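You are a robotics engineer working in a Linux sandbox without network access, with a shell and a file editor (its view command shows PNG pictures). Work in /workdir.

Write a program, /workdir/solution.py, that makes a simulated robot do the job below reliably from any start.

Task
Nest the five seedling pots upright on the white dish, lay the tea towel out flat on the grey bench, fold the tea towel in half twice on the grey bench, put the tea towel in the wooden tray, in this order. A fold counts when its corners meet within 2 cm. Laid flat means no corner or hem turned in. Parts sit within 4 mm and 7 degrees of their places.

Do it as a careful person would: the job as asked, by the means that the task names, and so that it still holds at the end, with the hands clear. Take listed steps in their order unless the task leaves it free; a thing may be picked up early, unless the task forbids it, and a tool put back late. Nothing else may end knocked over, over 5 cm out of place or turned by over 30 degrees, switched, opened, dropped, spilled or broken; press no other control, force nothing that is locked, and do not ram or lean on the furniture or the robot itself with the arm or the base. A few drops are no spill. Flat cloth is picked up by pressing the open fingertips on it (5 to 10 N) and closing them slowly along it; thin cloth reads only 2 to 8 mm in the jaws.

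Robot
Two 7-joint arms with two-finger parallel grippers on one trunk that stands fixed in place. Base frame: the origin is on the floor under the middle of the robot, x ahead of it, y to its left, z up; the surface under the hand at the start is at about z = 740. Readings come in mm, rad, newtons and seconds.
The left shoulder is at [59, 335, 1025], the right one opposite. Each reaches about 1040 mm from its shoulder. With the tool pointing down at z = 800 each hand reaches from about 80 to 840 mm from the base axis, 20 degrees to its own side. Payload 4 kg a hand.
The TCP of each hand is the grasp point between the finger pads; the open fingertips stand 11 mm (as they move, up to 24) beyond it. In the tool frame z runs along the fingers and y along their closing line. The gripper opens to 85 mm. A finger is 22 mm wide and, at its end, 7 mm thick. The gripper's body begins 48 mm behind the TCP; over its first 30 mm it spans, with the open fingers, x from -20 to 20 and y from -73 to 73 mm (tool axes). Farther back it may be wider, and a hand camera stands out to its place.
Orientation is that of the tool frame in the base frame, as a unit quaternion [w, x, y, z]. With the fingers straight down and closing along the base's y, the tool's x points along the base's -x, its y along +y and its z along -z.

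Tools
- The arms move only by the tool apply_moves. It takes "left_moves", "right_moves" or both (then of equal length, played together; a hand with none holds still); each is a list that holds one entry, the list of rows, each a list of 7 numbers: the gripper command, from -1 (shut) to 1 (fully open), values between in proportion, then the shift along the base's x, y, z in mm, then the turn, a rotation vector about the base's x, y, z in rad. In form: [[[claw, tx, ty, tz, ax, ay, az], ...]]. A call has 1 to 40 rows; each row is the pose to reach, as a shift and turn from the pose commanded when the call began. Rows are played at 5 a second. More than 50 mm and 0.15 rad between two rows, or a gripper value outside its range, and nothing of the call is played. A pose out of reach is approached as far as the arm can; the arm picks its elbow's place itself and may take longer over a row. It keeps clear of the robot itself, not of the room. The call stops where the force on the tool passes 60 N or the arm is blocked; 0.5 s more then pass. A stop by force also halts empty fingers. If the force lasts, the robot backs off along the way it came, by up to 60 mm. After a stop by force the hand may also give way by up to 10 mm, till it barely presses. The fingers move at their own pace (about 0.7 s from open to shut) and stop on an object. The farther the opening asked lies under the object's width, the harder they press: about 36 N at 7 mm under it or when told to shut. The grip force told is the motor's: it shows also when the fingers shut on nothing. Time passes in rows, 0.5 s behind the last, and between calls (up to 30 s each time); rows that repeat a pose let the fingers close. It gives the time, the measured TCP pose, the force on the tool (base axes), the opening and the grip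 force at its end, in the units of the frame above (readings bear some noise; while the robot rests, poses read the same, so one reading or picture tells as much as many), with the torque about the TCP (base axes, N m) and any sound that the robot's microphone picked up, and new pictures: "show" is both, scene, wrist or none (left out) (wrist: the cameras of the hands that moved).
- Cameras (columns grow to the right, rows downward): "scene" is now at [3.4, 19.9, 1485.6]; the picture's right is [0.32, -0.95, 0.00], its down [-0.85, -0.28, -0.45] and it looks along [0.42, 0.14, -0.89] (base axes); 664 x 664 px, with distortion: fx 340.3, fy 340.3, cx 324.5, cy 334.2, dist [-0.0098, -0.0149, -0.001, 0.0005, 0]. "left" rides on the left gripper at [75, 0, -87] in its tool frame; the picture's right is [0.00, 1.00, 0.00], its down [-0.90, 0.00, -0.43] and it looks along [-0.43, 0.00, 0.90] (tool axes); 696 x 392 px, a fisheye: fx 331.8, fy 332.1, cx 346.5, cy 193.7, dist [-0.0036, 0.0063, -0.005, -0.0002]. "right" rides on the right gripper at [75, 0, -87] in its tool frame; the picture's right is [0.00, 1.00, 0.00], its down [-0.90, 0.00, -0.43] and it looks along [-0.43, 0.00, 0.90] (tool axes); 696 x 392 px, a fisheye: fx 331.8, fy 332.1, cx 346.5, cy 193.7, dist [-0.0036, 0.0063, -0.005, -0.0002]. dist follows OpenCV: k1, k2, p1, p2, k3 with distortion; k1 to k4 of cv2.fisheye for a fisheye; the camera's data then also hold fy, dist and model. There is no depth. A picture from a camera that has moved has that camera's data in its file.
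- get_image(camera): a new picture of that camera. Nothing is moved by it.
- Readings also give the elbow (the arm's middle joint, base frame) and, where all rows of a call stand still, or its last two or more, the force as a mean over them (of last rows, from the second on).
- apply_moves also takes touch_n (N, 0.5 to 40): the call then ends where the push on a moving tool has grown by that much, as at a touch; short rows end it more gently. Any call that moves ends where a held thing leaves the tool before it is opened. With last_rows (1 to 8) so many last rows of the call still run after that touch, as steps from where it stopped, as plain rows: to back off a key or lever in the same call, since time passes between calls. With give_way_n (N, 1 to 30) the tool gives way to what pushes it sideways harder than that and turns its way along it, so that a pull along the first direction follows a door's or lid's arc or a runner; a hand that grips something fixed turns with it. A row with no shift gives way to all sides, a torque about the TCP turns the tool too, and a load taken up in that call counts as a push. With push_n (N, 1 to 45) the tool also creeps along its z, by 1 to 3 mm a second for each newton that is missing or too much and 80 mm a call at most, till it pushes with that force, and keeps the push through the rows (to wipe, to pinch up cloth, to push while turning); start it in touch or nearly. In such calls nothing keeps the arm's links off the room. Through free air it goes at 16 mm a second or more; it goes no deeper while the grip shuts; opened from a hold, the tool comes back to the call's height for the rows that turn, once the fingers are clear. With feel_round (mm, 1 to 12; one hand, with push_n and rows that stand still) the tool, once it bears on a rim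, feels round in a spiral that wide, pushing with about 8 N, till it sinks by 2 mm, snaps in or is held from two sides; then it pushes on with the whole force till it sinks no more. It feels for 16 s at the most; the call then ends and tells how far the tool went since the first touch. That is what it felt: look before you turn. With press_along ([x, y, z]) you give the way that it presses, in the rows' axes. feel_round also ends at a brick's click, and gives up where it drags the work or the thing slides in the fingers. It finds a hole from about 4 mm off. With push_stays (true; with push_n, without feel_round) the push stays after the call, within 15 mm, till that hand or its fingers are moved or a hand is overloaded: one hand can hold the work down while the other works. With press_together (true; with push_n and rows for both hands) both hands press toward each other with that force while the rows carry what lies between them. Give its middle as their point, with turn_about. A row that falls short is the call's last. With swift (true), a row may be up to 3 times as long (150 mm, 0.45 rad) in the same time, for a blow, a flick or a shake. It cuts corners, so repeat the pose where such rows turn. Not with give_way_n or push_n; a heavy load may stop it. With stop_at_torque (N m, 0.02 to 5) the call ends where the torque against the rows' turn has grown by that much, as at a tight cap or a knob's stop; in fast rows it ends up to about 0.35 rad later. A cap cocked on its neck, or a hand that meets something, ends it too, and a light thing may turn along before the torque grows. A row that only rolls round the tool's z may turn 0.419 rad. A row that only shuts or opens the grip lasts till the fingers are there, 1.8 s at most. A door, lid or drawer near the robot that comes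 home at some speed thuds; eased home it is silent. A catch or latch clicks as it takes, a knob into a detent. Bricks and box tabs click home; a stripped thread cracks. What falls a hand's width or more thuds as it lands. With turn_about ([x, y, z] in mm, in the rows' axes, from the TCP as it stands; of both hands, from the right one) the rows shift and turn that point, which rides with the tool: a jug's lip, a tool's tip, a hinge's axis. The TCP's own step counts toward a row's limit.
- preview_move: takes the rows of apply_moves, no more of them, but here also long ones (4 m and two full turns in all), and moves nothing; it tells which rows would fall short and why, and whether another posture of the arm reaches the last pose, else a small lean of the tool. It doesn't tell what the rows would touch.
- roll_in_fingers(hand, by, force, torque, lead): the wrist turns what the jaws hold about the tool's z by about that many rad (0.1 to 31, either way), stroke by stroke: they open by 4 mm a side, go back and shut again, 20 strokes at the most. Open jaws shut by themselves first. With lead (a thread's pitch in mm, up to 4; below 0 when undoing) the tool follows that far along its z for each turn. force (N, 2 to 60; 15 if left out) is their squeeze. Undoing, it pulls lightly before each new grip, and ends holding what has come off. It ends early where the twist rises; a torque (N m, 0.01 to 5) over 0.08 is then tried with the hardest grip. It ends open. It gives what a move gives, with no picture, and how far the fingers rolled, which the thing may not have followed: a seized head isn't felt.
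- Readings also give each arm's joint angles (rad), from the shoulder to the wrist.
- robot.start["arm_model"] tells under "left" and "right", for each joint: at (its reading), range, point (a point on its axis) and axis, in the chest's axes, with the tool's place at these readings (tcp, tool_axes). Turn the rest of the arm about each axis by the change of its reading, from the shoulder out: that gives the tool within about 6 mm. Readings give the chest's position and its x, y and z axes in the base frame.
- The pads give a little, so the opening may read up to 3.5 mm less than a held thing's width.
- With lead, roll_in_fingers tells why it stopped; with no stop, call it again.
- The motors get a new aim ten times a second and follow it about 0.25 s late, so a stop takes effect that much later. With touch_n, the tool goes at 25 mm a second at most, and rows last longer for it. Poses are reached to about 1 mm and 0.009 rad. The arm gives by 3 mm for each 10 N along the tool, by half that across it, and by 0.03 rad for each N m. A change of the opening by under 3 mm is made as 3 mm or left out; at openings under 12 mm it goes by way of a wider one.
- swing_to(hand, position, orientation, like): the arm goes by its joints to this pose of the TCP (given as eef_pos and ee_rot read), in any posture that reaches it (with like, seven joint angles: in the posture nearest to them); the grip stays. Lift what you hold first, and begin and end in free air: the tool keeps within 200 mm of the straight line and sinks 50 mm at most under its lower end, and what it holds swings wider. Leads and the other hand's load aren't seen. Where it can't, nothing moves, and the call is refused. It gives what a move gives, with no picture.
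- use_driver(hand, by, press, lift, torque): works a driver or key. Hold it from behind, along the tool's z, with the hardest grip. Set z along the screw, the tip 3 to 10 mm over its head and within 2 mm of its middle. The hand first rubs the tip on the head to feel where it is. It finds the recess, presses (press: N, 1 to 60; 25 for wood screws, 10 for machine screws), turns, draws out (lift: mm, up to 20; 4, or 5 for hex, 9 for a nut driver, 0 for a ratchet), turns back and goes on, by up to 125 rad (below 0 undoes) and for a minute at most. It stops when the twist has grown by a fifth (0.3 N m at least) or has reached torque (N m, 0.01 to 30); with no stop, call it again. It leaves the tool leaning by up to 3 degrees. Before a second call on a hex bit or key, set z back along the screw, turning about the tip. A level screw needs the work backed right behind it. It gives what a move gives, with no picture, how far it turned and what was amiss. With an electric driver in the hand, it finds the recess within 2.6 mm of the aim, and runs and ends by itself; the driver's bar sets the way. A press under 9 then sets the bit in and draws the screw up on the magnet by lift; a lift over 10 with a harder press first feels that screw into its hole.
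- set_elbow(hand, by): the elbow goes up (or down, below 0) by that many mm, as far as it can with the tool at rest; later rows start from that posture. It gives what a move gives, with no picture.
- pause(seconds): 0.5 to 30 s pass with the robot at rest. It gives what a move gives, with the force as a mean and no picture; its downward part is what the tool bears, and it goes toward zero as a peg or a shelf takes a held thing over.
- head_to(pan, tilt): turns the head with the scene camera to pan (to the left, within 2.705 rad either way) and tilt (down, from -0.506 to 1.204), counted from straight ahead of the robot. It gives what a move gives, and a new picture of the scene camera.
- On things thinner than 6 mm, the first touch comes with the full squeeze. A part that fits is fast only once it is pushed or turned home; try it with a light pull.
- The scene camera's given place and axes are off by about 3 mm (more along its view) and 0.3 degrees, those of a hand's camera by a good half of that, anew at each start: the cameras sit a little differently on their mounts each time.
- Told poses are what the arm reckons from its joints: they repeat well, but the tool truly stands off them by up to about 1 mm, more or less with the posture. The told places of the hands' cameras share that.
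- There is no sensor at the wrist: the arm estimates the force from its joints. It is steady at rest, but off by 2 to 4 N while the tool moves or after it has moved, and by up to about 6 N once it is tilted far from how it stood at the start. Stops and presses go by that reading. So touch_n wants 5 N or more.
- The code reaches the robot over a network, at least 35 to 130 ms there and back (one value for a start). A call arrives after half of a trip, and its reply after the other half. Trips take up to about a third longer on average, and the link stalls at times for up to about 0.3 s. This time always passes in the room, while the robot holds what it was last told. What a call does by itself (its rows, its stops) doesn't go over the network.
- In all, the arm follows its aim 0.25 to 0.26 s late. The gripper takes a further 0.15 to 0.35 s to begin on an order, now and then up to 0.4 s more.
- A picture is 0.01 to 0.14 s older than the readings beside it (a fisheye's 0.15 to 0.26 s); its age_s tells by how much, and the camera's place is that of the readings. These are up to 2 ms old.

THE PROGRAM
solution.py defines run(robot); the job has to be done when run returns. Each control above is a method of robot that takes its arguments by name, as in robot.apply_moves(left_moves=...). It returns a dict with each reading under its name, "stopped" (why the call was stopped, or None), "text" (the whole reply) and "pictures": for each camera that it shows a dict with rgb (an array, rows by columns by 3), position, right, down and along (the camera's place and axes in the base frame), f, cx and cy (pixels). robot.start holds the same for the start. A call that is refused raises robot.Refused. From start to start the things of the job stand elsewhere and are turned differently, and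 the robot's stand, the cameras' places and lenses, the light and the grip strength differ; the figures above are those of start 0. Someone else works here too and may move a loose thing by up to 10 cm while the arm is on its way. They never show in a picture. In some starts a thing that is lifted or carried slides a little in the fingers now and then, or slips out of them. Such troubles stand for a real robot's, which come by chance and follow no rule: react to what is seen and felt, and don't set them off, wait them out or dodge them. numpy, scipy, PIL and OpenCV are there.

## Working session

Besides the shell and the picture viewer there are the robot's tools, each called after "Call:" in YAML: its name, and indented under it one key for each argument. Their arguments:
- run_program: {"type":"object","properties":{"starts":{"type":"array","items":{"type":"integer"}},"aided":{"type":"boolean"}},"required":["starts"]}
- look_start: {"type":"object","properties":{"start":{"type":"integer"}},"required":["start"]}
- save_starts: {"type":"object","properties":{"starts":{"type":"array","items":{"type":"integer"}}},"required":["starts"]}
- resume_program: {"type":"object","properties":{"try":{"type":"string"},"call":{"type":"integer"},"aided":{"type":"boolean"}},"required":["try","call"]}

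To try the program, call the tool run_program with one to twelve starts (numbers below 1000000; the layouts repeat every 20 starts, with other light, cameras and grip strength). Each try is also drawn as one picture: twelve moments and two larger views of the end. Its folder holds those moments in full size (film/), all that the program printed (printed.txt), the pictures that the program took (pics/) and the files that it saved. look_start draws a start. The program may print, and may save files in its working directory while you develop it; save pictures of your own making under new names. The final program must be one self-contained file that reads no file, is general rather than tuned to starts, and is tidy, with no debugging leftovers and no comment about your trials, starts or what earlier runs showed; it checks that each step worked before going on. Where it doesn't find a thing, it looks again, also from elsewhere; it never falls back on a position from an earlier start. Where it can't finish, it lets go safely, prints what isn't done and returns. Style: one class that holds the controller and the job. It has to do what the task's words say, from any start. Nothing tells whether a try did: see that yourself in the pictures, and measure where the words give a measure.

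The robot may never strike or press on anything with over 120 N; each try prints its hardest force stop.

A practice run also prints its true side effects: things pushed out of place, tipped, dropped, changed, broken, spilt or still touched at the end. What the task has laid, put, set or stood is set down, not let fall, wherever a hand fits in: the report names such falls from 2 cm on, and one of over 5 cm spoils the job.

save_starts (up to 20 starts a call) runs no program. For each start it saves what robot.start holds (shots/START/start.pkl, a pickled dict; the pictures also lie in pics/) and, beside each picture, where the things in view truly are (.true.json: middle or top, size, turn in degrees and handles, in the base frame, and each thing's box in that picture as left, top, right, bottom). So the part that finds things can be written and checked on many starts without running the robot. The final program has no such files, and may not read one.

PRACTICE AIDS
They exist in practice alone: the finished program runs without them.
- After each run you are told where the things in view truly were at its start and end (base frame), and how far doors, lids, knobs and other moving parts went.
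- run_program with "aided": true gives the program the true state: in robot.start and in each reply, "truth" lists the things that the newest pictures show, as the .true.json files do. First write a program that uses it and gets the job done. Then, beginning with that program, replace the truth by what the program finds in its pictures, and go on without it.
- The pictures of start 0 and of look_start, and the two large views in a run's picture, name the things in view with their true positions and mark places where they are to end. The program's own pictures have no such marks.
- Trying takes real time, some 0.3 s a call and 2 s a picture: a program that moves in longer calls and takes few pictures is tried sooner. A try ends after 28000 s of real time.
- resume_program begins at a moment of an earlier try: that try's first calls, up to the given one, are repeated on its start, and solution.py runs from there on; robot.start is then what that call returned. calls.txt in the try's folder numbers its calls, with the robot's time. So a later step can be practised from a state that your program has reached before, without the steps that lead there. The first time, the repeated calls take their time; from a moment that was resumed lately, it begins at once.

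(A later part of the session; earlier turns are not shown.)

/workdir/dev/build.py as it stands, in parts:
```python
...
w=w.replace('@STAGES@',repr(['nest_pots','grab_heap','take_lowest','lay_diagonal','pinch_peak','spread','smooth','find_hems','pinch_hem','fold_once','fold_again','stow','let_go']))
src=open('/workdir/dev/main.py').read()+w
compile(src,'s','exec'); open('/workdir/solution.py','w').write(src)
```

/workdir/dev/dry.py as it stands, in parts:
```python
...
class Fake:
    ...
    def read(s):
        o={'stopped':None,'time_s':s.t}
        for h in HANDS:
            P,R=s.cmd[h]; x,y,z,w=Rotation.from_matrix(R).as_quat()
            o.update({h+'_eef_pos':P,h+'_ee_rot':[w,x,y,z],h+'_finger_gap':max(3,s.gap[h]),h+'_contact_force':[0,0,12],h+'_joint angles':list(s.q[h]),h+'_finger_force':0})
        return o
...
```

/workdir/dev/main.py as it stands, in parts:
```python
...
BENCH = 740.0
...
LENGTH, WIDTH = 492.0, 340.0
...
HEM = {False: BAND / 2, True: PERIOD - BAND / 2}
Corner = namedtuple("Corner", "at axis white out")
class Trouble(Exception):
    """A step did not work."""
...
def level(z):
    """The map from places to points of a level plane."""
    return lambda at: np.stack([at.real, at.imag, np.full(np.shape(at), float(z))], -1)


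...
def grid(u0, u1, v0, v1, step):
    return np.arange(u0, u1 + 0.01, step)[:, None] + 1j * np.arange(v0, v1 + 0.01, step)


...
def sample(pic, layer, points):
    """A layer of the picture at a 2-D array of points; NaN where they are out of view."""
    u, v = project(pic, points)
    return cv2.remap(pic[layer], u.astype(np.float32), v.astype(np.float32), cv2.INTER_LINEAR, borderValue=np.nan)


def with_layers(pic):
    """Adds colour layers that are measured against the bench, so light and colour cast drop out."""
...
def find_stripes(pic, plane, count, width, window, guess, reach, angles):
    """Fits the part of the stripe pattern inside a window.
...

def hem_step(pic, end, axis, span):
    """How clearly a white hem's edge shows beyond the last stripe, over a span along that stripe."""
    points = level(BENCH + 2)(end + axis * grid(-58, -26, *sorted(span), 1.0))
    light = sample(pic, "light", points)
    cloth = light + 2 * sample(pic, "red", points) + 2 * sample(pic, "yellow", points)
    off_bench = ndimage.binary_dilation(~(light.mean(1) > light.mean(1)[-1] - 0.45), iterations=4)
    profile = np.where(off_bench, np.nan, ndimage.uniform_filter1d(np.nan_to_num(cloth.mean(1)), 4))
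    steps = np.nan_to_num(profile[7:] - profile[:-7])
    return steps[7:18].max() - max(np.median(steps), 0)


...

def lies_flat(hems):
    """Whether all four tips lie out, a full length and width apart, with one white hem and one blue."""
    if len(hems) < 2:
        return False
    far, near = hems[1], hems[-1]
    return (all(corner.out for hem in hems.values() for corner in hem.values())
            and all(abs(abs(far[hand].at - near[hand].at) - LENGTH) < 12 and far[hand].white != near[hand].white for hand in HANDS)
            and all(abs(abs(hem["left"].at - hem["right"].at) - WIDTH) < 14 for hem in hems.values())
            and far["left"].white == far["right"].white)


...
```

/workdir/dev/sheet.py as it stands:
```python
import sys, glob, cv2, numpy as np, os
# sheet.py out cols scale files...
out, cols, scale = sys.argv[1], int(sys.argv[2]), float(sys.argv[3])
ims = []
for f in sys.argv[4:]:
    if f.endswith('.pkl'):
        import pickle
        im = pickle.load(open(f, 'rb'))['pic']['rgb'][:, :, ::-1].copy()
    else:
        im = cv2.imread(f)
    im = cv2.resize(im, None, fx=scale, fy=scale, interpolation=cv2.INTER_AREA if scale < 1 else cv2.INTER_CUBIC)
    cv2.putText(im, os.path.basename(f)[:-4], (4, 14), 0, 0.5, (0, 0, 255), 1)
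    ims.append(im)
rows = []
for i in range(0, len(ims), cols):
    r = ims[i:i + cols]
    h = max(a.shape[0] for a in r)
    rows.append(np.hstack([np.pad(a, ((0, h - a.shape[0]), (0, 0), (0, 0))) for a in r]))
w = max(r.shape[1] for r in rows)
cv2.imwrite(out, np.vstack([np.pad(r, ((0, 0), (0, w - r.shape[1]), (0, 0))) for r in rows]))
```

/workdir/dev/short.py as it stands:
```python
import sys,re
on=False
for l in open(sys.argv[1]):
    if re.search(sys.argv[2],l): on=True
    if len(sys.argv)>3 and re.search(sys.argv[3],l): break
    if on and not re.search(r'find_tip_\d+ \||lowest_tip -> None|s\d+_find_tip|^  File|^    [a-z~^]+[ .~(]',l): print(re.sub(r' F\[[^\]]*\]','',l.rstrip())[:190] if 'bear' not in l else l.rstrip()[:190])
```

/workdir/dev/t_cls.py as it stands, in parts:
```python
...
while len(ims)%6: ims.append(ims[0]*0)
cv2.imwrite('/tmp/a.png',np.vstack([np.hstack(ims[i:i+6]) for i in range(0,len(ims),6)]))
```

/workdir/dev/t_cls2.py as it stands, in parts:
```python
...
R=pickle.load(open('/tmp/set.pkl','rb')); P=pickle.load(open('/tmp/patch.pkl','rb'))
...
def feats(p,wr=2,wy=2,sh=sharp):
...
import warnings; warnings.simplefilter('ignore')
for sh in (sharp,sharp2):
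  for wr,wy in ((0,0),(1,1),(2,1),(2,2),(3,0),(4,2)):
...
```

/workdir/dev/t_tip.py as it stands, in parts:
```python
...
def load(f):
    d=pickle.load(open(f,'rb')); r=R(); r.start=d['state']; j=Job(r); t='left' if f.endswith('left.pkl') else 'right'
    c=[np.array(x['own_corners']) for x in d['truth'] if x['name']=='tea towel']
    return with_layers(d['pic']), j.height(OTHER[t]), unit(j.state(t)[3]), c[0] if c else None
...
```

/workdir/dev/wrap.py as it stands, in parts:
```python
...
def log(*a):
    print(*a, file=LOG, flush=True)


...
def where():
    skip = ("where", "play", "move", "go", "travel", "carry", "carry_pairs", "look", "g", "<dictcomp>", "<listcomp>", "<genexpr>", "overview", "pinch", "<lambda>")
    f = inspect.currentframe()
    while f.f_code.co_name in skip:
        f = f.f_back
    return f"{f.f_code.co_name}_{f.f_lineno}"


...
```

```bash
cd /workdir && python dev/t_cls2.py | sort -k6 -n | head -24
```

```text
sharp2 1 1 min err 12 th 0.011 [-0.061  0.01   0.021  0.048] [0.002 0.006 0.023 0.102]
sharp2 2 1 min err 12 th 0.011 [-0.056  0.012  0.027  0.056] [0.002 0.008 0.038 0.108]
sharp2 2 2 min err 13 th 0.012 [-0.053  0.015  0.031  0.061] [0.002 0.008 0.039 0.246]
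sharp2 4 2 min err 13 th 0.024 [-0.06   0.02   0.041  0.077] [0.003 0.01  0.036 0.259]
sharp2 3 0 min err 15 th 0.018 [-0.055  0.011  0.027  0.057] [0.003 0.011 0.034 0.05 ]
sharp2 4 2 clipsum err 16 th 0.061 [0.041 0.06  0.089 0.1  ] [0.015 0.058 0.086 0.1  ]
sharp2 2 1 hem err 17 th 0.016 [-0.035  0.016  0.033  0.072] [0.003 0.016 0.049 0.124]
sharp2 2 2 clipsum err 17 th 0.064 [0.037 0.05  0.076 0.1  ] [0.01  0.053 0.089 0.1  ]
sharp2 2 2 hem err 17 th 0.012 [-0.053  0.017  0.036  0.077] [0.003 0.017 0.055 0.29 ]
sharp2 3 0 hem err 17 th 0.018 [-0.025  0.017  0.032  0.073] [0.005 0.017 0.043 0.06 ]
sharp2 4 2 hem err 17 th 0.024 [-0.06   0.023  0.046  0.089] [0.004 0.023 0.055 0.304]
sharp2 2 1 clipsum err 18 th 0.061 [0.036 0.049 0.066 0.1  ] [0.01  0.053 0.079 0.1  ]
sharp2 0 0 min err 19 th 0.009 [-0.073  0.001  0.012  0.035] [0.001 0.005 0.02  0.068]
sharp2 1 1 hem err 19 th 0.011 [-0.026  0.013  0.028  0.065] [0.003 0.015 0.053 0.117]
sharp2 3 0 clipsum err 20 th 0.061 [0.033 0.05  0.068 0.1  ] [0.015 0.059 0.081 0.1  ]
sharp2 1 1 clipsum err 23 th 0.057 [0.028 0.042 0.058 0.098] [0.008 0.051 0.069 0.1  ]
sharp2 1 1 sum err 26 th 0.051 [0.023 0.035 0.059 0.117] [0.008 0.053 0.113 0.269]
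sharp2 2 1 sum err 26 th 0.057 [0.024 0.039 0.067 0.135] [0.009 0.071 0.101 0.321]
sharp2 2 1 ratio err 27 th 0.569 [-0.649  0.558  0.7    1.129] [0.092 0.907 1.994 2.879]
sharp2 2 2 sum err 27 th 0.067 [0.015 0.042 0.078 0.143] [0.009 0.081 0.11  0.559]
sharp2 1 1 ratio err 28 th 0.479 [-0.789  0.5    0.678  1.144] [0.089 0.972 1.978 3.023]
sharp2 4 2 sum err 28 th 0.088 [0.039 0.06  0.098 0.173] [0.013 0.101 0.183 0.636]
sharp2 4 2 ratio err 29 th 0.503 [-0.386  0.57   0.753  1.081] [0.098 1.254 2.029 3.862]
sharp2 2 1 side err 30 th 0.020 [-0.056  0.025  0.033  0.06 ] [0.005 0.057 0.082 0.213]
```

```bash
cd /workdir && cat > dev/t_cls3.py <<'E'
exec(open('dev/t_cls2.py').read().split('for sh in')[0])
import cv2
F=np.nan_to_num(np.array([feats(p,2,1,sharp2) for p in P])); v=np.minimum(F[:,0],F[:,2])
ims=[]
for i in np.flatnonzero(good&np.where(W,v<0.018,v>0.009)):
    p=P[i]; c=p[...,0]+2*p[...,1]+p[...,2]; ref=np.nanmedian(c[80:105,50:120])
    im=cv2.resize(cv2.cvtColor(np.clip(128+np.nan_to_num(c-ref)*500,0,255).astype(np.uint8),cv2.COLOR_GRAY2BGR),None,fx=1.5,fy=1.5)
    cv2.putText(im,R[i][0].split('/')[1][1:].replace('_start','/')+R[i][0].split('/')[2][:4]+(' W' if R[i][6] else ' B')+str(R[i][1]),(2,220),0,0.45,(0,0,255))
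    cv2.putText(im,'%.3f %.3f %.3f e%.0f'%(*F[i,:3],R[i][7]),(2,240),0,0.45,(0,0,255)); ims.append(im)
while len(ims)%7: ims.append(ims[0]*0)
cv2.imwrite('/tmp/a.png',np.vstack([np.hstack(ims[i:i+7]) for i in range(0,len(ims),7)]))
E
python dev/t_cls3.py
```

```text
(no output)
```

View /tmp/a.png

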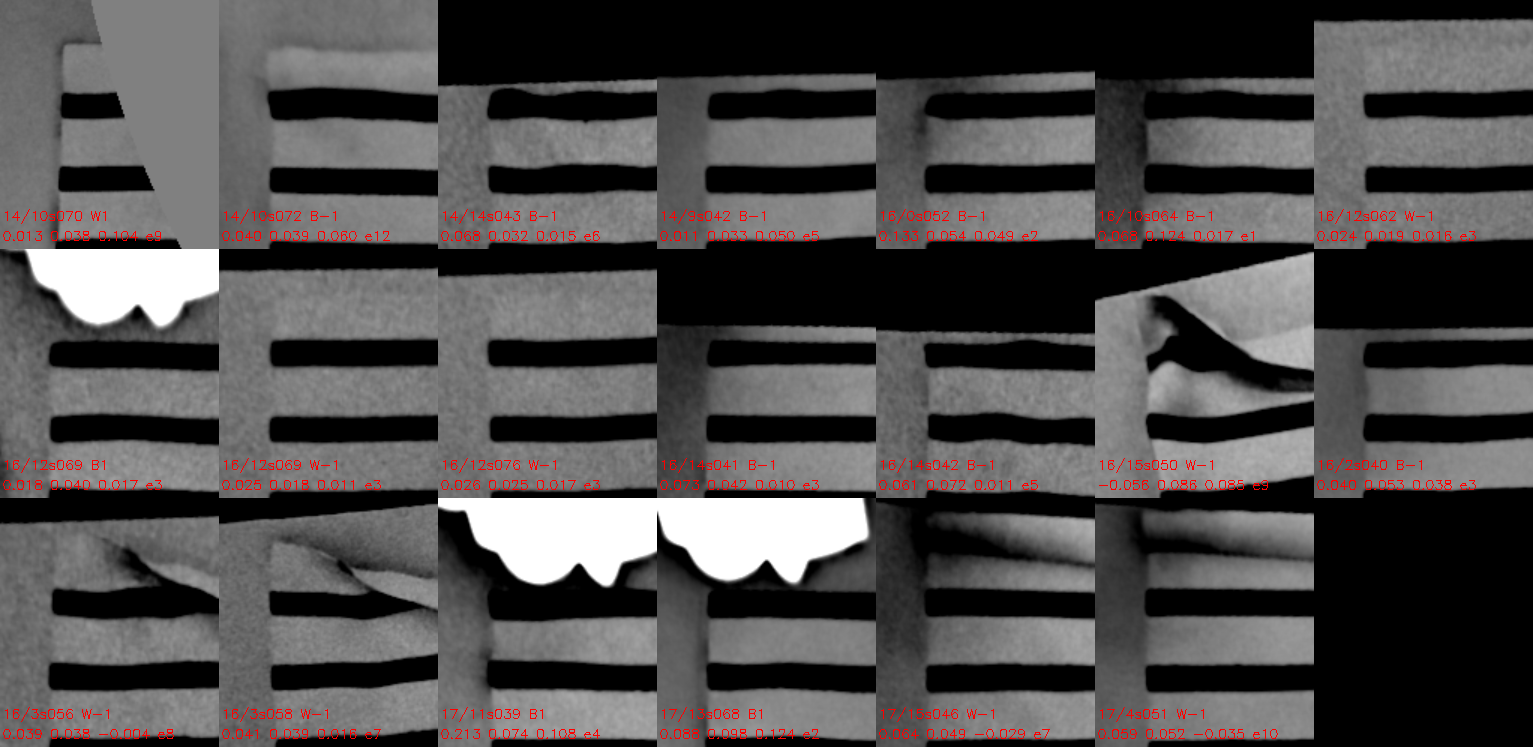

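```bash
cd /workdir && python - <<'E'
s=open('dev/main.py').read()
a=s.index('def hem_step('); b=s.index('def lies_flat(')
s=s[:a]+'''def sharp_rise(profile):
    """The highest rise near the middle of a profile, over and above the slope beside it."""
    smooth = ndimage.uniform_filter1d(profile, 4)
    rise = smooth[6:] - smooth[:-6]
    return (rise[6:-6] - np.maximum(np.minimum(rise[:-12], rise[12:]), 0)).max()


def white_corner(pic, tip, axis, side):
    """Whether both edges of a white corner show at a place, and whether they run on right to its tip."""
    cells = grid(-14, 28, -14, 66, 1.0)
    points = level(BENCH + 2)(tip + axis * (cells.real + 1j * side * cells.imag))
    light, red, yellow = (sample(pic, layer, points) for layer in ("light", "red", "yellow"))
    if not (light[16:] > np.median(light[-4:]) - 0.45).all() or yellow[16:].max() > 0.4:
        return False, False
    cloth = light + 2 * red + yellow
    edges = sharp_rise(cloth[18:, :29].mean(0)), sharp_rise(cloth[:29, 22:].mean(1))
    ends = sharp_rise(cloth[16:29, :29].mean(0)), sharp_rise(cloth[:29, 16:29].mean(1))
    return min(edges) > 0.01, sum(ends) > min(sum(edges) / 2, 0.04)


def find_corner(pic, guess, side, bearings, reach):
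    """A corner of the towel: its place, its long edge's direction, whether its hem is white and its tip lies out."""
    window = (-51, 60, *sorted((-30 * side, 70 * side)))
    end, axis, quality = find_stripes(pic, level(BENCH + 2), 2, side * WIDTH, window, guess, reach, bearings)
    if quality < 0.6:
        raise Trouble("a corner of the towel does not show")
    white, out = map(bool, white_corner(pic, end - axis * HEM[True], axis, side))
    if not white:
        tip = level(BENCH + 2)(end + axis * grid(-3, 3, *sorted((4 * side, 14 * side)), 1.0))
        out = bool(sample(pic, "blue", tip).mean() > 0.5)
    return Corner(end - axis * HEM[white], axis, white, out)


'''+s[b:]
open('dev/main.py','w').write(s)
E
cat > dev/t_cls4.py <<'E'
import sys,glob,pickle; sys.path.insert(0,'dev')
import numpy as np, cv2
from main import *
R=pickle.load(open('/tmp/set.pkl','rb')); n=0
for f,way,side,end,axis,q,white,err,z in R:
    pic=with_layers(pickle.load(open(f,'rb'))['pic'])
    w,out=white_corner(pic,end-axis*HEM[True],axis,side)
    if not w: out=sample(pic,"blue",level(BENCH + 2)(end + axis * grid(-3, 3, *sorted((4 * side, 14 * side)), 1.0))).mean()>0.5
    ok=(w==white) and out
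    if err<9 and not ok: print('REJ',f[5:36],way,white,w,out,'err %.0f z %.0f'%(err,z))
    if err>16 and ok: print('   ACC',f[5:36],way,white,'err %.0f z %.0f q %.2f'%(err,z,q))
E
python dev/t_cls4.py
```

```text
   ACC 014_start10/s061_view_sides_740 -1 False err 72 z 746 q 0.96
REJ 014_start10/s069_view_sides_740 1 True False False err 9 z 741
   ACC 014_start10/s069_view_sides_740 -1 False err 78 z 741 q 0.66
   ACC 014_start10/s071_view_sides_740 -1 False err 24 z 741 q 1.00
REJ 014_start11/s040_view_sides_740 1 True False True err 4 z 741
   ACC 014_start14/s040_view_sides_740 -1 False err 32 z 743 q 0.97
REJ 016_start12/s069_view_sides_795 -1 True False True err 3 z 741
   ACC 016_start15/s051_view_sides_795 -1 True err 59 z 742 q 0.86
   ACC 016_start15/s075_view_sides_795 -1 True err 49 z 744 q 0.85
REJ 016_start3/s056_view_sides_795_ -1 True False True err 8 z 747
   ACC 016_start3/s062_view_sides_795_ -1 True err 25 z 741 q 0.89
   ACC 016_start3/s063_view_sides_795_ -1 True err 21 z 742 q 0.86
   ACC 016_start8/s051_view_sides_795_ -1 True err 42 z 743 q 0.99
   ACC 016_start8/s052_view_sides_795_ -1 True err 34 z 741 q 1.00
   ACC 016_start8/s054_view_sides_795_ -1 True err 37 z 741 q 1.00
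   ACC 016_start8/s066_view_sides_795_ -1 True err 19 z 744 q 0.94
   ACC 017_start0/s024_view_sides_815_ -1 False err 17 z 751 q 0.91
   ACC 017_start0/s028_view_sides_815_ -1 False err 29 z 763 q 0.99
   ACC 017_start10/s025_view_sides_815 -1 False err 47 z 767 q 0.81
   ACC 017_start13/s067_view_sides_815 -1 True err 61 z 742 q 0.79
REJ 017_start15/s046_view_sides_815 -1 True False True err 7 z 742
   ACC 017_start15/s047_view_sides_815 1 False err 115 z 741 q 0.98
   ACC 017_start15/s051_view_sides_815 1 False err 102 z 741 q 1.00
   ACC 017_start3/s038_view_sides_815_ -1 False err 24 z 764 q 0.82
   ACC 017_start8/s032_view_sides_815_ 1 False err 89 z 741 q 0.91
   ACC 017_start9/s029_view_sides_815_ -1 False err 21 z 759 q 1.00
```

```bash
cd /workdir && python dev/short.py runs/017_start2/log.txt 'lay_diagonal' 'let_go' | cut -c1-210 | tail -14; echo; tail -32 runs/017_start2/log.txt | head -20 | cut -c1-210; echo; grep -B3 -A14 "== lay_diagonal" runs/017_start13/log.txt | head -24 | cut -c1-210
```

```text
122s/615 lay_diagonal_746 | l 260.1+518.8j z929.8 gap 60.0 gf 0
== pinch_peak() after call 70
125s/632 view_peaks_751 | l 474.7+85.8j z949.1 gap 82.8 gf 0
    s024_view_peaks_752_left [[495, 275, 741], [259, -73, 836], [422, 115, 741], [224, 484, 741]] open 0.52
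      find_stripes -> (424.3+107.8j, <130.2, 0.48)
      find_stripes -> (487.7+271.0j, <-129.2, 1.00)
      hem_step -> 0.03
      hem_step -> 0.00
      find_corner -> (514.7+304.1j, <-129.2, True, False)
129s/651 press_628 | l 471.9+288.2j z745.7 gap 54.1 gf 0
130s/657 bear_down_634 | l 472.6+287.6j z737.6 F[-0.6, 2.3, 4.7] gap 54.1 gf 0
132s/661 bear_down_634 | l 472.4+287.2j z737.1 F[-2.1, 2.7, 8.6] gap 54.4 gf 2
133s/668 shut_641 | l 473.9+286.0j z741.1 gap 0.0 gf 26
134s/674 uncover_760 | l 449.9+287.3j z787.4 gap 0.0 gf 25 MISS 170 STOP stopped in row 3 (left hand): the held thing left the tool; the commanded pose is now the

    self.spread()
    ~~~~~~~~~~~^^
  File "solution.py", line 1078, in spread
    Job.spread(self)
    ~~~~~~~~~~^^^^^^
  File "solution.py", line 795, in spread
    self.carry_pairs([self.pair(730 + y, half, 1290, 1.25)], step=22, hold=3)
    ~~~~~~~~~~~~~~~~^^^^^^^^^^^^^^^^^^^^^^^^^^^^^^^^^^^^^^^^^^^^^^^^^^^^^^^^^
  File "solution.py", line 662, in carry_pairs
    self.carry(dict(zip(HANDS, zip(*pairs))), **options)
    ~~~~~~~~~~^^^^^^^^^^^^^^^^^^^^^^^^^^^^^^^^^^^^^^^^^^
  File "solution.py", line 655, in carry
    raise Trouble("the towel slipped out")
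<run_path>.Trouble: the towel slipped out

During handling of the above exception, another exception occurred:

Traceback (most recent call last):
  File "solution.py", line 1187, in run
    job.work()

165s/788 take_lowest_711 | l 525.6-1.1j z955.8 F[-2.5, 0.4, -2.4] gap 1.7 gf 31 
168s/801 take_lowest_713 | r 540.0+0.2j z1497.9 F[-2.7, 0.4, -2.0] gap 2.1 gf 4 STOP stopped in row 12 (right hand): the force on the tool changed by as much as was asked; the
169s/804 take_lowest_715 | r 539.5+0.4j z1484.0 F[-2.1, 1.1, 0.3] gap 2.1 gf 3 | l 525.4-1.1j z957.3 F[-2.9, 0.2, -0.5] gap 1.7 gf 31 
== lay_diagonal(540.3) after call 106
173s/822 lay_diagonal_741 | l 539.8+467.8j z1130.3 F[-1.3, 1.4, 0.1] gap 1.7 gf 31 | r 540.9-47.8j z1129.9 F[0.7, -0.1, -0.5] gap 2.1 gf 3 
178s/843 lay_diagonal_742 | l 259.5+468.6j z799.2 F[-1.0, -0.1, 1.3] gap 1.7 gf 31 | r 259.2-48.5j z799.7 F[0.0, -0.5, -1.2] gap 2.1 gf 4 
179s/846 lay_diagonal_744 | l 260.3+468.5j z780.0 F[-2.2, -0.1, -0.4] gap 1.7 gf 31 
181s/853 lay_diagonal_745 | l 260.2+468.6j z780.3 F[-1.3, 0.1, -0.5] gap 59.6 gf 0 
182s/858 lay_diagonal_746 | l 259.9+518.6j z929.4 F[-1.8, 0.8, -1.2] gap 59.6 gf 0 
== pinch_peak() after call 111
186s/872 view_peaks_751 | l 474.9+94.1j z950.2 F[-0.9, 0.7, -0.4] gap 85.3 gf 0 
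    s036_view_peaks_752_left [[359, 356, 741], [260, -65, 834], [345, 64, 741], [218, 499, 742]] open 0.44
      find_stripes -> (406.1+112.6j, <126.6, 0.69)
      hem_step -> 0.08
      hem_step -> 0.00
      find_corner -> (431.5+78.3j, <126.6, True, False)
188s/882 press_628 | l 398.4+79.1j z747.1 F[-0.2, 0.8, 0.1] gap 44.7 gf 0 
189s/886 bear_down_634 | l 398.7+78.7j z739.5 F[-0.9, 1.0, 6.6] gap 45.1 gf 1 
--
343s/1524 take_lowest_711 | r 527.3-7.5j z961.7 F[-3.0, 0.6, 0.5] gap 1.7 gf 31 
348s/1536 take_lowest_713 | l 541.0-0.6j z1535.8 F[-1.5, -0.4, -6.6] gap 2.1 gf 29 STOP stopped in row 20 (left hand): the force on the tool changed by as much as was asked; the 
349s/1538 take_lowest_715 | l 540.1-0.5j z1521.6 F[-2.6, -0.6, -5.0] gap 2.1 gf 29 | r 527.4-7.5j z963.9 F[-2.8, 1.2, 2.5] gap 1.7 gf 31 
== lay_diagonal(570.3) after call 209
353s/1551 lay_diagonal_741 | l 540.6+468.4j z1130.6 F[-0.2, -0.4, -0.4] gap 2.1 gf 29 | r 540.4-77.8j z1130.2 F[0.2, 1.5, -1.7] gap 1.7 gf 30 
```

```bash
cd /workdir && python dev/sheet.py /tmp/a.png 3 0.85 runs/017_start{2,3,4,8,13,15}/s*view_peaks*.pkl; ls runs/017_start{2,3,4,8,13,15}/s*view_peaks*.pkl
```

```text
runs/017_start13/s036_view_peaks_752_left.pkl
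runs/017_start13/s062_view_peaks_752_left.pkl
runs/017_start15/s024_view_peaks_752_left.pkl
runs/017_start15/s045_view_peaks_752_left.pkl
runs/017_start2/s024_view_peaks_752_left.pkl
runs/017_start2/s040_view_peaks_752_left.pkl
runs/017_start3/s036_view_peaks_752_left.pkl
runs/017_start4/s050_view_peaks_752_left.pkl
runs/017_start8/s030_view_peaks_752_left.pkl
```

View /tmp/a.png

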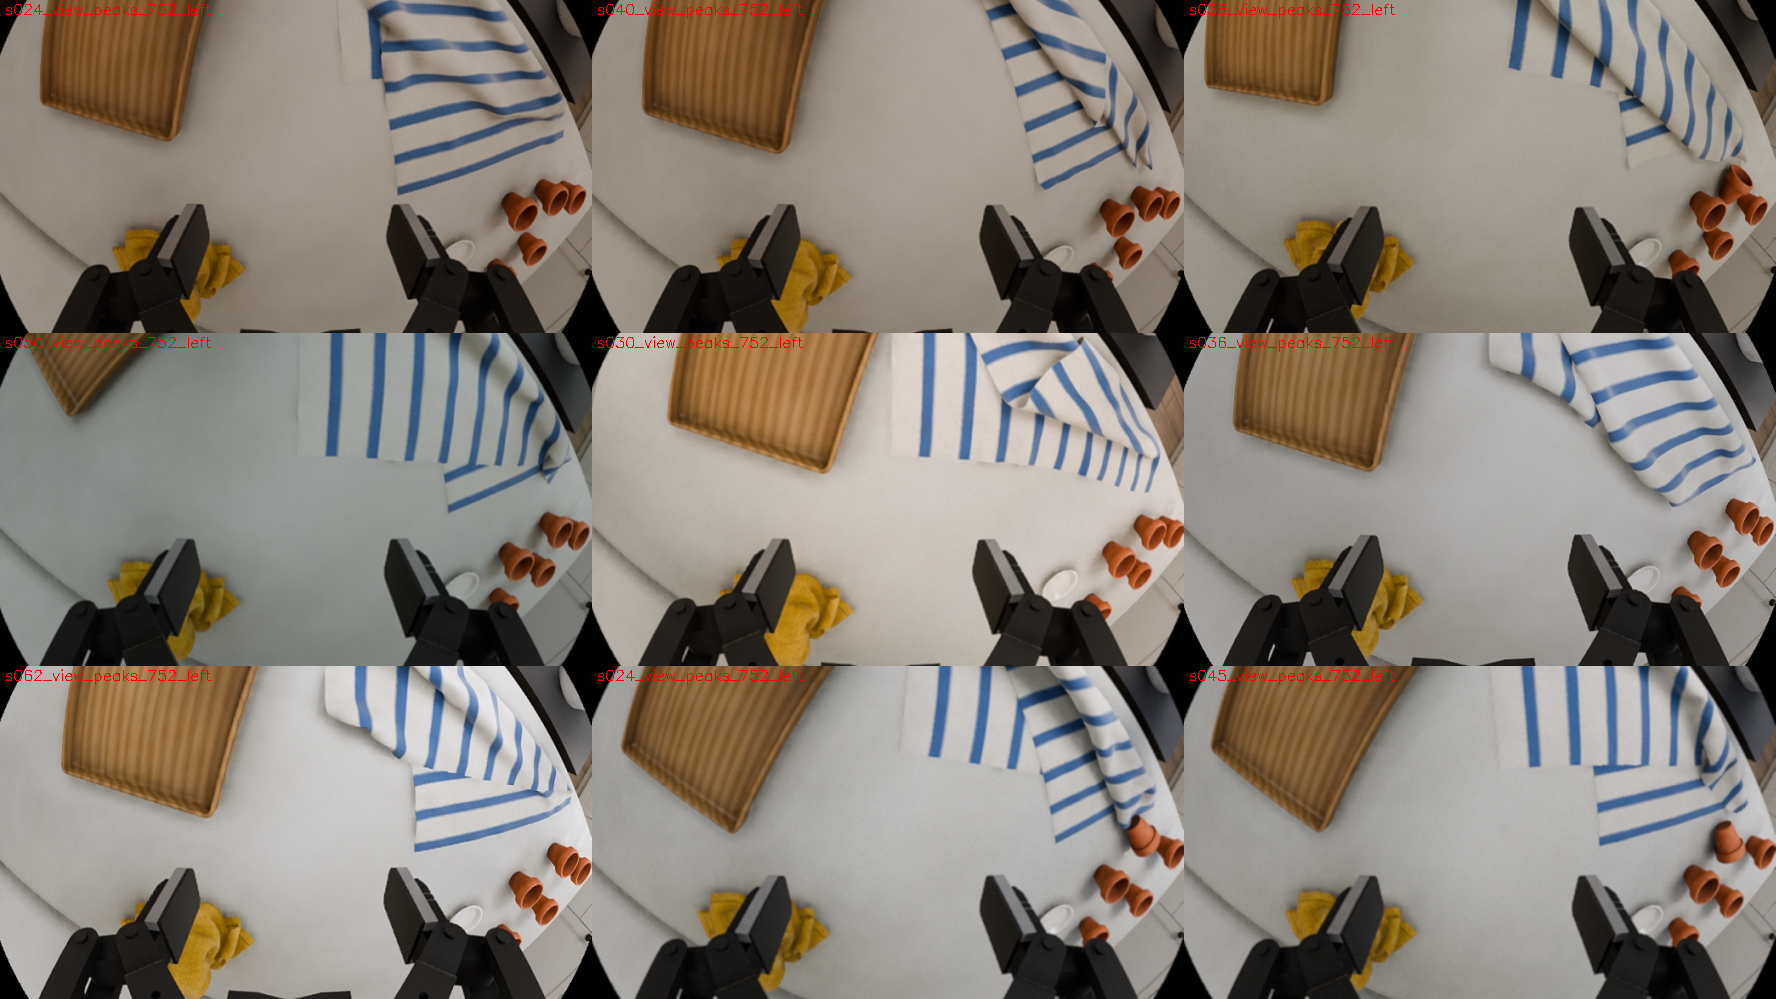

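```bash
cd /workdir && python dev/short.py runs/017_start13/log.txt 'pinch_peak' 'let_go' | cut -c1-230 | head -32; python dev/short.py runs/017_start2/log.txt 'pinch_peak' | cut -c1-230 | tail -52 | head -22
```

```text
== pinch_peak() after call 111
186s/872 view_peaks_751 | l 474.9+94.1j z950.2 gap 85.3 gf 0
    s036_view_peaks_752_left [[359, 356, 741], [260, -65, 834], [345, 64, 741], [218, 499, 742]] open 0.44
      find_stripes -> (406.1+112.6j, <126.6, 0.69)
      hem_step -> 0.08
      hem_step -> 0.00
      find_corner -> (431.5+78.3j, <126.6, True, False)
188s/882 press_628 | l 398.4+79.1j z747.1 gap 44.7 gf 0
189s/886 bear_down_634 | l 398.7+78.7j z739.5 F[-0.9, 1.0, 6.6] gap 45.1 gf 1
190s/892 shut_641 | l 398.9+79.6j z741.8 gap 10.7 gf 31
== spread
191s/897 hang_786 | l 398.6+79.5j z827.9 gap 9.7 gf 31 | r 259.5-48.1j z890.6 gap 2.1 gf 3
196s/923 hang_787 | l 540.2+342.5j z1290.4 gap 2.7 gf 31 | r 539.8+93.5j z1289.4 gap 2.1 gf 4
198s/935 hang_789 | l 539.6+384.5j z1289.5 gap 2.7 gf 31 | r 540.9+50.4j z1290.3 gap 0.8 gf 0 STOP stopped in row 10 (right hand): the held thing left the tool; the commanded pose is now th
201s/948 spread_795 | l 730.1+379.9j z1289.9 gap 2.7 gf 31 | r 729.4+56.0j z1289.7 gap 0.8 gf 0
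208s/990 spread_797 | l 236.0+379.4j z795.3 gap 2.7 gf 31 | r 236.9+55.6j z795.4 gap 0.8 gf 0
209s/998 spread_797 | l 206.9+380.6j z765.0 gap 2.7 gf 31 | r 207.1+55.6j z764.8 gap 0.8 gf 0
211s/1006 spread_798 | l 207.3+380.7j z764.9 gap 60.1 gf 0 | r 206.9+55.5j z764.8 gap 59.6 gf 0
213s/1013 spread_799 | l 196.7+380.0j z850.0 gap 60.1 gf 0 | r 197.4+56.0j z850.8 gap 60.1 gf 0
== spread_done
215s/1022 view_sides_814 | l 428.9+352.8j z960.0 gap 85.3 gf 0 | r 428.1+82.6j z959.1 gap 84.8 gf 0
    s037_view_sides_815_left [[726, 389, 741], [369, 422, 741], [146, 407, 746], [616, 455, 741]] open 0.44
    s038_view_sides_815_right [[726, 389, 741], [369, 422, 741], [146, 407, 746], [616, 455, 741]] open 0.44
== smooth() after call 127
218s/1046 press_628 | l 325.9+323.0j z748.6 gap 0.0 gf 24 | r 326.7+113.1j z749.3 gap 0.0 gf 25
220s/1053 bear_down_634 | l 326.1+323.1j z744.2 F[-2.4, 1.4, 1.1] gap 0.0 gf 24 | r 326.9+112.9j z740.5 F[-0.7, -0.5, -0.5] gap 0.0 gf 26
221s/1061 bear_down_634 | l 326.4+323.5j z742.1 F[0.3, 0.7, 2.2] gap 0.0 gf 24 | r 327.1+113.6j z740.0 F[-1.2, -2.3, 6.4] gap 0.0 gf 25
222s/1068 bear_down_634 | l 326.5+323.6j z741.7 F[-2.2, 1.0, 4.5] gap 0.0 gf 25 | r 327.1+113.6j z740.0 F[-1.1, -2.2, 6.5] gap 0.0 gf 25
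225s/1087 slide_808 | l 208.4+324.1j z745.8 gap 0.0 gf 24 | r 210.0+112.7j z740.1 gap 0.0 gf 25
226s/1094 slide_809 | l 208.7+324.1j z800.5 gap 0.0 gf 25 | r 206.1+111.6j z796.1 gap 0.0 gf 25
230s/1111 view_sides_814 | l 491.8+352.9j z899.0 gap 85.3 gf 0 | r 492.7+82.8j z900.0 gap 84.8 gf 0
    s039_view_sides_815_left [[624, 346, 741], [275, 418, 741], [60, 444, 747], [523, 422, 741]] open 0.45
206s/966 take_lowest_713 | l 540.8-0.5j z1340.3 gap 11.2 gf 34 STOP stopped in row 12 (left hand): the force on the tool changed by as much as was asked; the
207s/970 take_lowest_715 | l 540.1-0.1j z1326.0 gap 11.2 gf 34 | r 565.9-20.5j z953.4 gap 1.5 gf 35
211s/995 hand_over_725 | l 539.8+100.1j z1245.9 gap 11.2 gf 34 | r 539.2-60.3j z1419.6 gap 1.5 gf 35
213s/1005 hand_over_727 | l 539.7+100.0j z1246.0 gap 84.8 gf 0
214s/1013 hand_over_728 | l 540.7+200.3j z1245.7 gap 84.8 gf 0
== take_lowest(right) after call 117
216s/1024 hoist_678 | r 541.2-0.7j z1609.1 gap 1.5 gf 35
      lowest_tip -> (520.3, 37.2, 921.9)
230s/1086 take_lowest_710 | l 526.7+17.0j z943.0 gap 84.8 gf 0
232s/1094 take_lowest_711 | l 526.3+17.2j z942.6 gap 2.4 gf 34
236s/1110 take_lowest_713 | r 540.7+0.1j z1522.4 gap 1.5 gf 35 STOP stopped in row 17 (right hand): the force on the tool changed by as much as was asked; the
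237s/1113 take_lowest_715 | r 540.5+0.4j z1508.1 gap 1.5 gf 34 | l 526.5+17.0j z945.5 gap 2.4 gf 35
== lay_diagonal(576.0) after call 132
241s/1131 lay_diagonal_741 | l 539.6+467.9j z1129.5 gap 2.4 gf 35 | r 539.6-84.4j z1130.0 gap 1.5 gf 35
246s/1148 lay_diagonal_742 | l 259.6+467.3j z799.2 gap 2.0 gf 35 | r 260.1-84.7j z799.5 gap 1.5 gf 34
247s/1151 lay_diagonal_744 | l 259.7+467.2j z780.2 gap 2.0 gf 35
248s/1155 lay_diagonal_745 | l 259.9+467.4j z780.5 gap 59.7 gf 0
250s/1158 lay_diagonal_746 | l 260.0+517.9j z930.9 gap 59.7 gf 0
== pinch_peak() after call 137
254s/1167 view_peaks_751 | l 475.7+58.5j z948.7 gap 83.6 gf 0
    s040_view_peaks_752_left [[270, 489, 750], [327, 164, 741], [260, -105, 824], [437, 307, 755]] open 0.37
      find_stripes -> (319.5+90.7j, <59.7, 0.67)
```

```bash
cd /workdir && python - <<'E'
import re,glob
for run in sorted(glob.glob('runs/017_*')):
  for h in 'lr':
    seq=[]
    for l in open(run+'/log.txt'):
        m=re.match(r'(\d+)s/\d+ (\w+?)_\d+',l)
        if not m: continue
        k=re.search(r'\| '+h+r' [^|]*?gap ([\d.]+) gf (\d+)',l)
        if k and 0.5<float(k[1])<13: seq.append((m[2][:4],float(k[1]),int(k[2]),'STOP' in l))
        elif k and seq and seq[-1]: seq.append(None)
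    out=[];last=None
    for s in seq:
        if s is None: out.append('|'); last=None
        elif last is None or abs(s[2]-last[2])>3 or s[3]: out.append(f"{s[0]}:{s[1]}/{s[2]}{'!' if s[3] else ''}"); last=s
    print(run[9:],h,' '.join(out))
E
```

```text
start0 l grab:6.1/26 take:5.5/24! | take:2.3/36 | shut:2.3/36 hang:2.3/36! |
start0 r take:1.7/36 take:1.7/36! hang:1.7/36! |
start10 l grab:8.1/32 grab:6.5/26 take:6.5/26! hand:5.3/44 | take:1.9/42 | shut:2.8/16 hang:2.5/15! |
start10 r take:2.5/44 take:2.5/44! hang:2.5/44! |
start11 l grab:7.3/8 find:6.3/4 take:6.6/6! | take:2.1/34 take:2.1/34! | shut:2.8/9 | shut:2.4/34 hang:2.4/34! |
start11 r take:2.1/33 take:2.1/34! | take:2.1/34 hang:1.8/33! |
start12 l grab:6.5/19 take:6.0/18! hand:5.2/30 | take:1.6/30 | shut:3.1/5 hang:2.9/4! |
start12 r take:2.4/30 take:2.4/29! hang:2.4/30! |
start13 l grab:6.7/17 take:6.1/15! | take:2.3/30 take:2.3/31! | take:1.7/31 | shut:10.7/31 hang:2.7/31! | grab:4.4/31 take:4.0/31! | take:2.1/28 take:2.1/29! | shut:3.1/31 hang:2.3/31! |
start13 r take:1.7/29 take:1.7/30! | take:2.1/3 take:2.1/4! hang:0.8/0! | take:2.3/31 take:2.3/30! | take:1.7/31 hang:1.7/31! |
start15 l grab:7.2/17 grab:5.3/27 take:5.3/27! | take:1.9/27 | shut:2.9/12 hang:2.9/11! | pres:7.7/0! | grab:3.6/7 take:3.1/7! | take:1.9/27 | shut:2.4/27 hang:2.4/27! |
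start15 r take:1.9/6 take:1.9/7! hang:1.9/7! | pres:7.2/0! | take:1.9/27 take:1.9/27! hang:1.9/27! |
start19 l grab:6.9/18 take:6.4/16! | take:1.5/38 lay_:2.0/32 | shut:5.2/25 unco:2.8/37 | shut:2.4/38 hang:2.4/38! |
start19 r take:1.5/38 take:1.5/38! hang:1.5/38! |
start2 l grab:6.5/20 hois:5.6/35 take:5.6/35! | take:2.0/35 | grab:10.9/33 take:11.2/34! | take:2.4/34 | shut:2.4/9 |
start2 r take:1.5/35 take:1.5/35! | take:1.5/35 take:1.5/35! hang:1.5/34! |
start3 l grab:7.2/21 grab:5.3/31 take:5.3/31! | take:2.4/8 | shut:2.4/31 hang:2.4/30! |
start3 r take:1.9/31 take:1.9/31! hang:1.9/31! |
start4 l grab:8.0/17 hois:5.7/23 take:5.7/23! | take:2.7/23 take:2.7/23! | take:2.1/23 | shut:2.3/17 hang:2.7/17! |
start4 r take:2.1/18 take:2.1/18! | take:2.1/23 hang:2.1/23! |
start8 l grab:6.1/34 take:6.1/34! | take:1.9/43 take:1.9/43! | shut:2.4/43 hang:2.4/43! |
start8 r take:1.6/43 take:1.6/42! | take:1.9/42 hang:1.9/43! |
start9 l grab:6.4/25 take:6.1/23! | take:2.0/4 | shut:6.4/15 hang:3.2/3 hang:2.3/35 hang:2.3/35! |
start9 r take:2.0/35 take:2.0/35! hang:2.0/35! |
```

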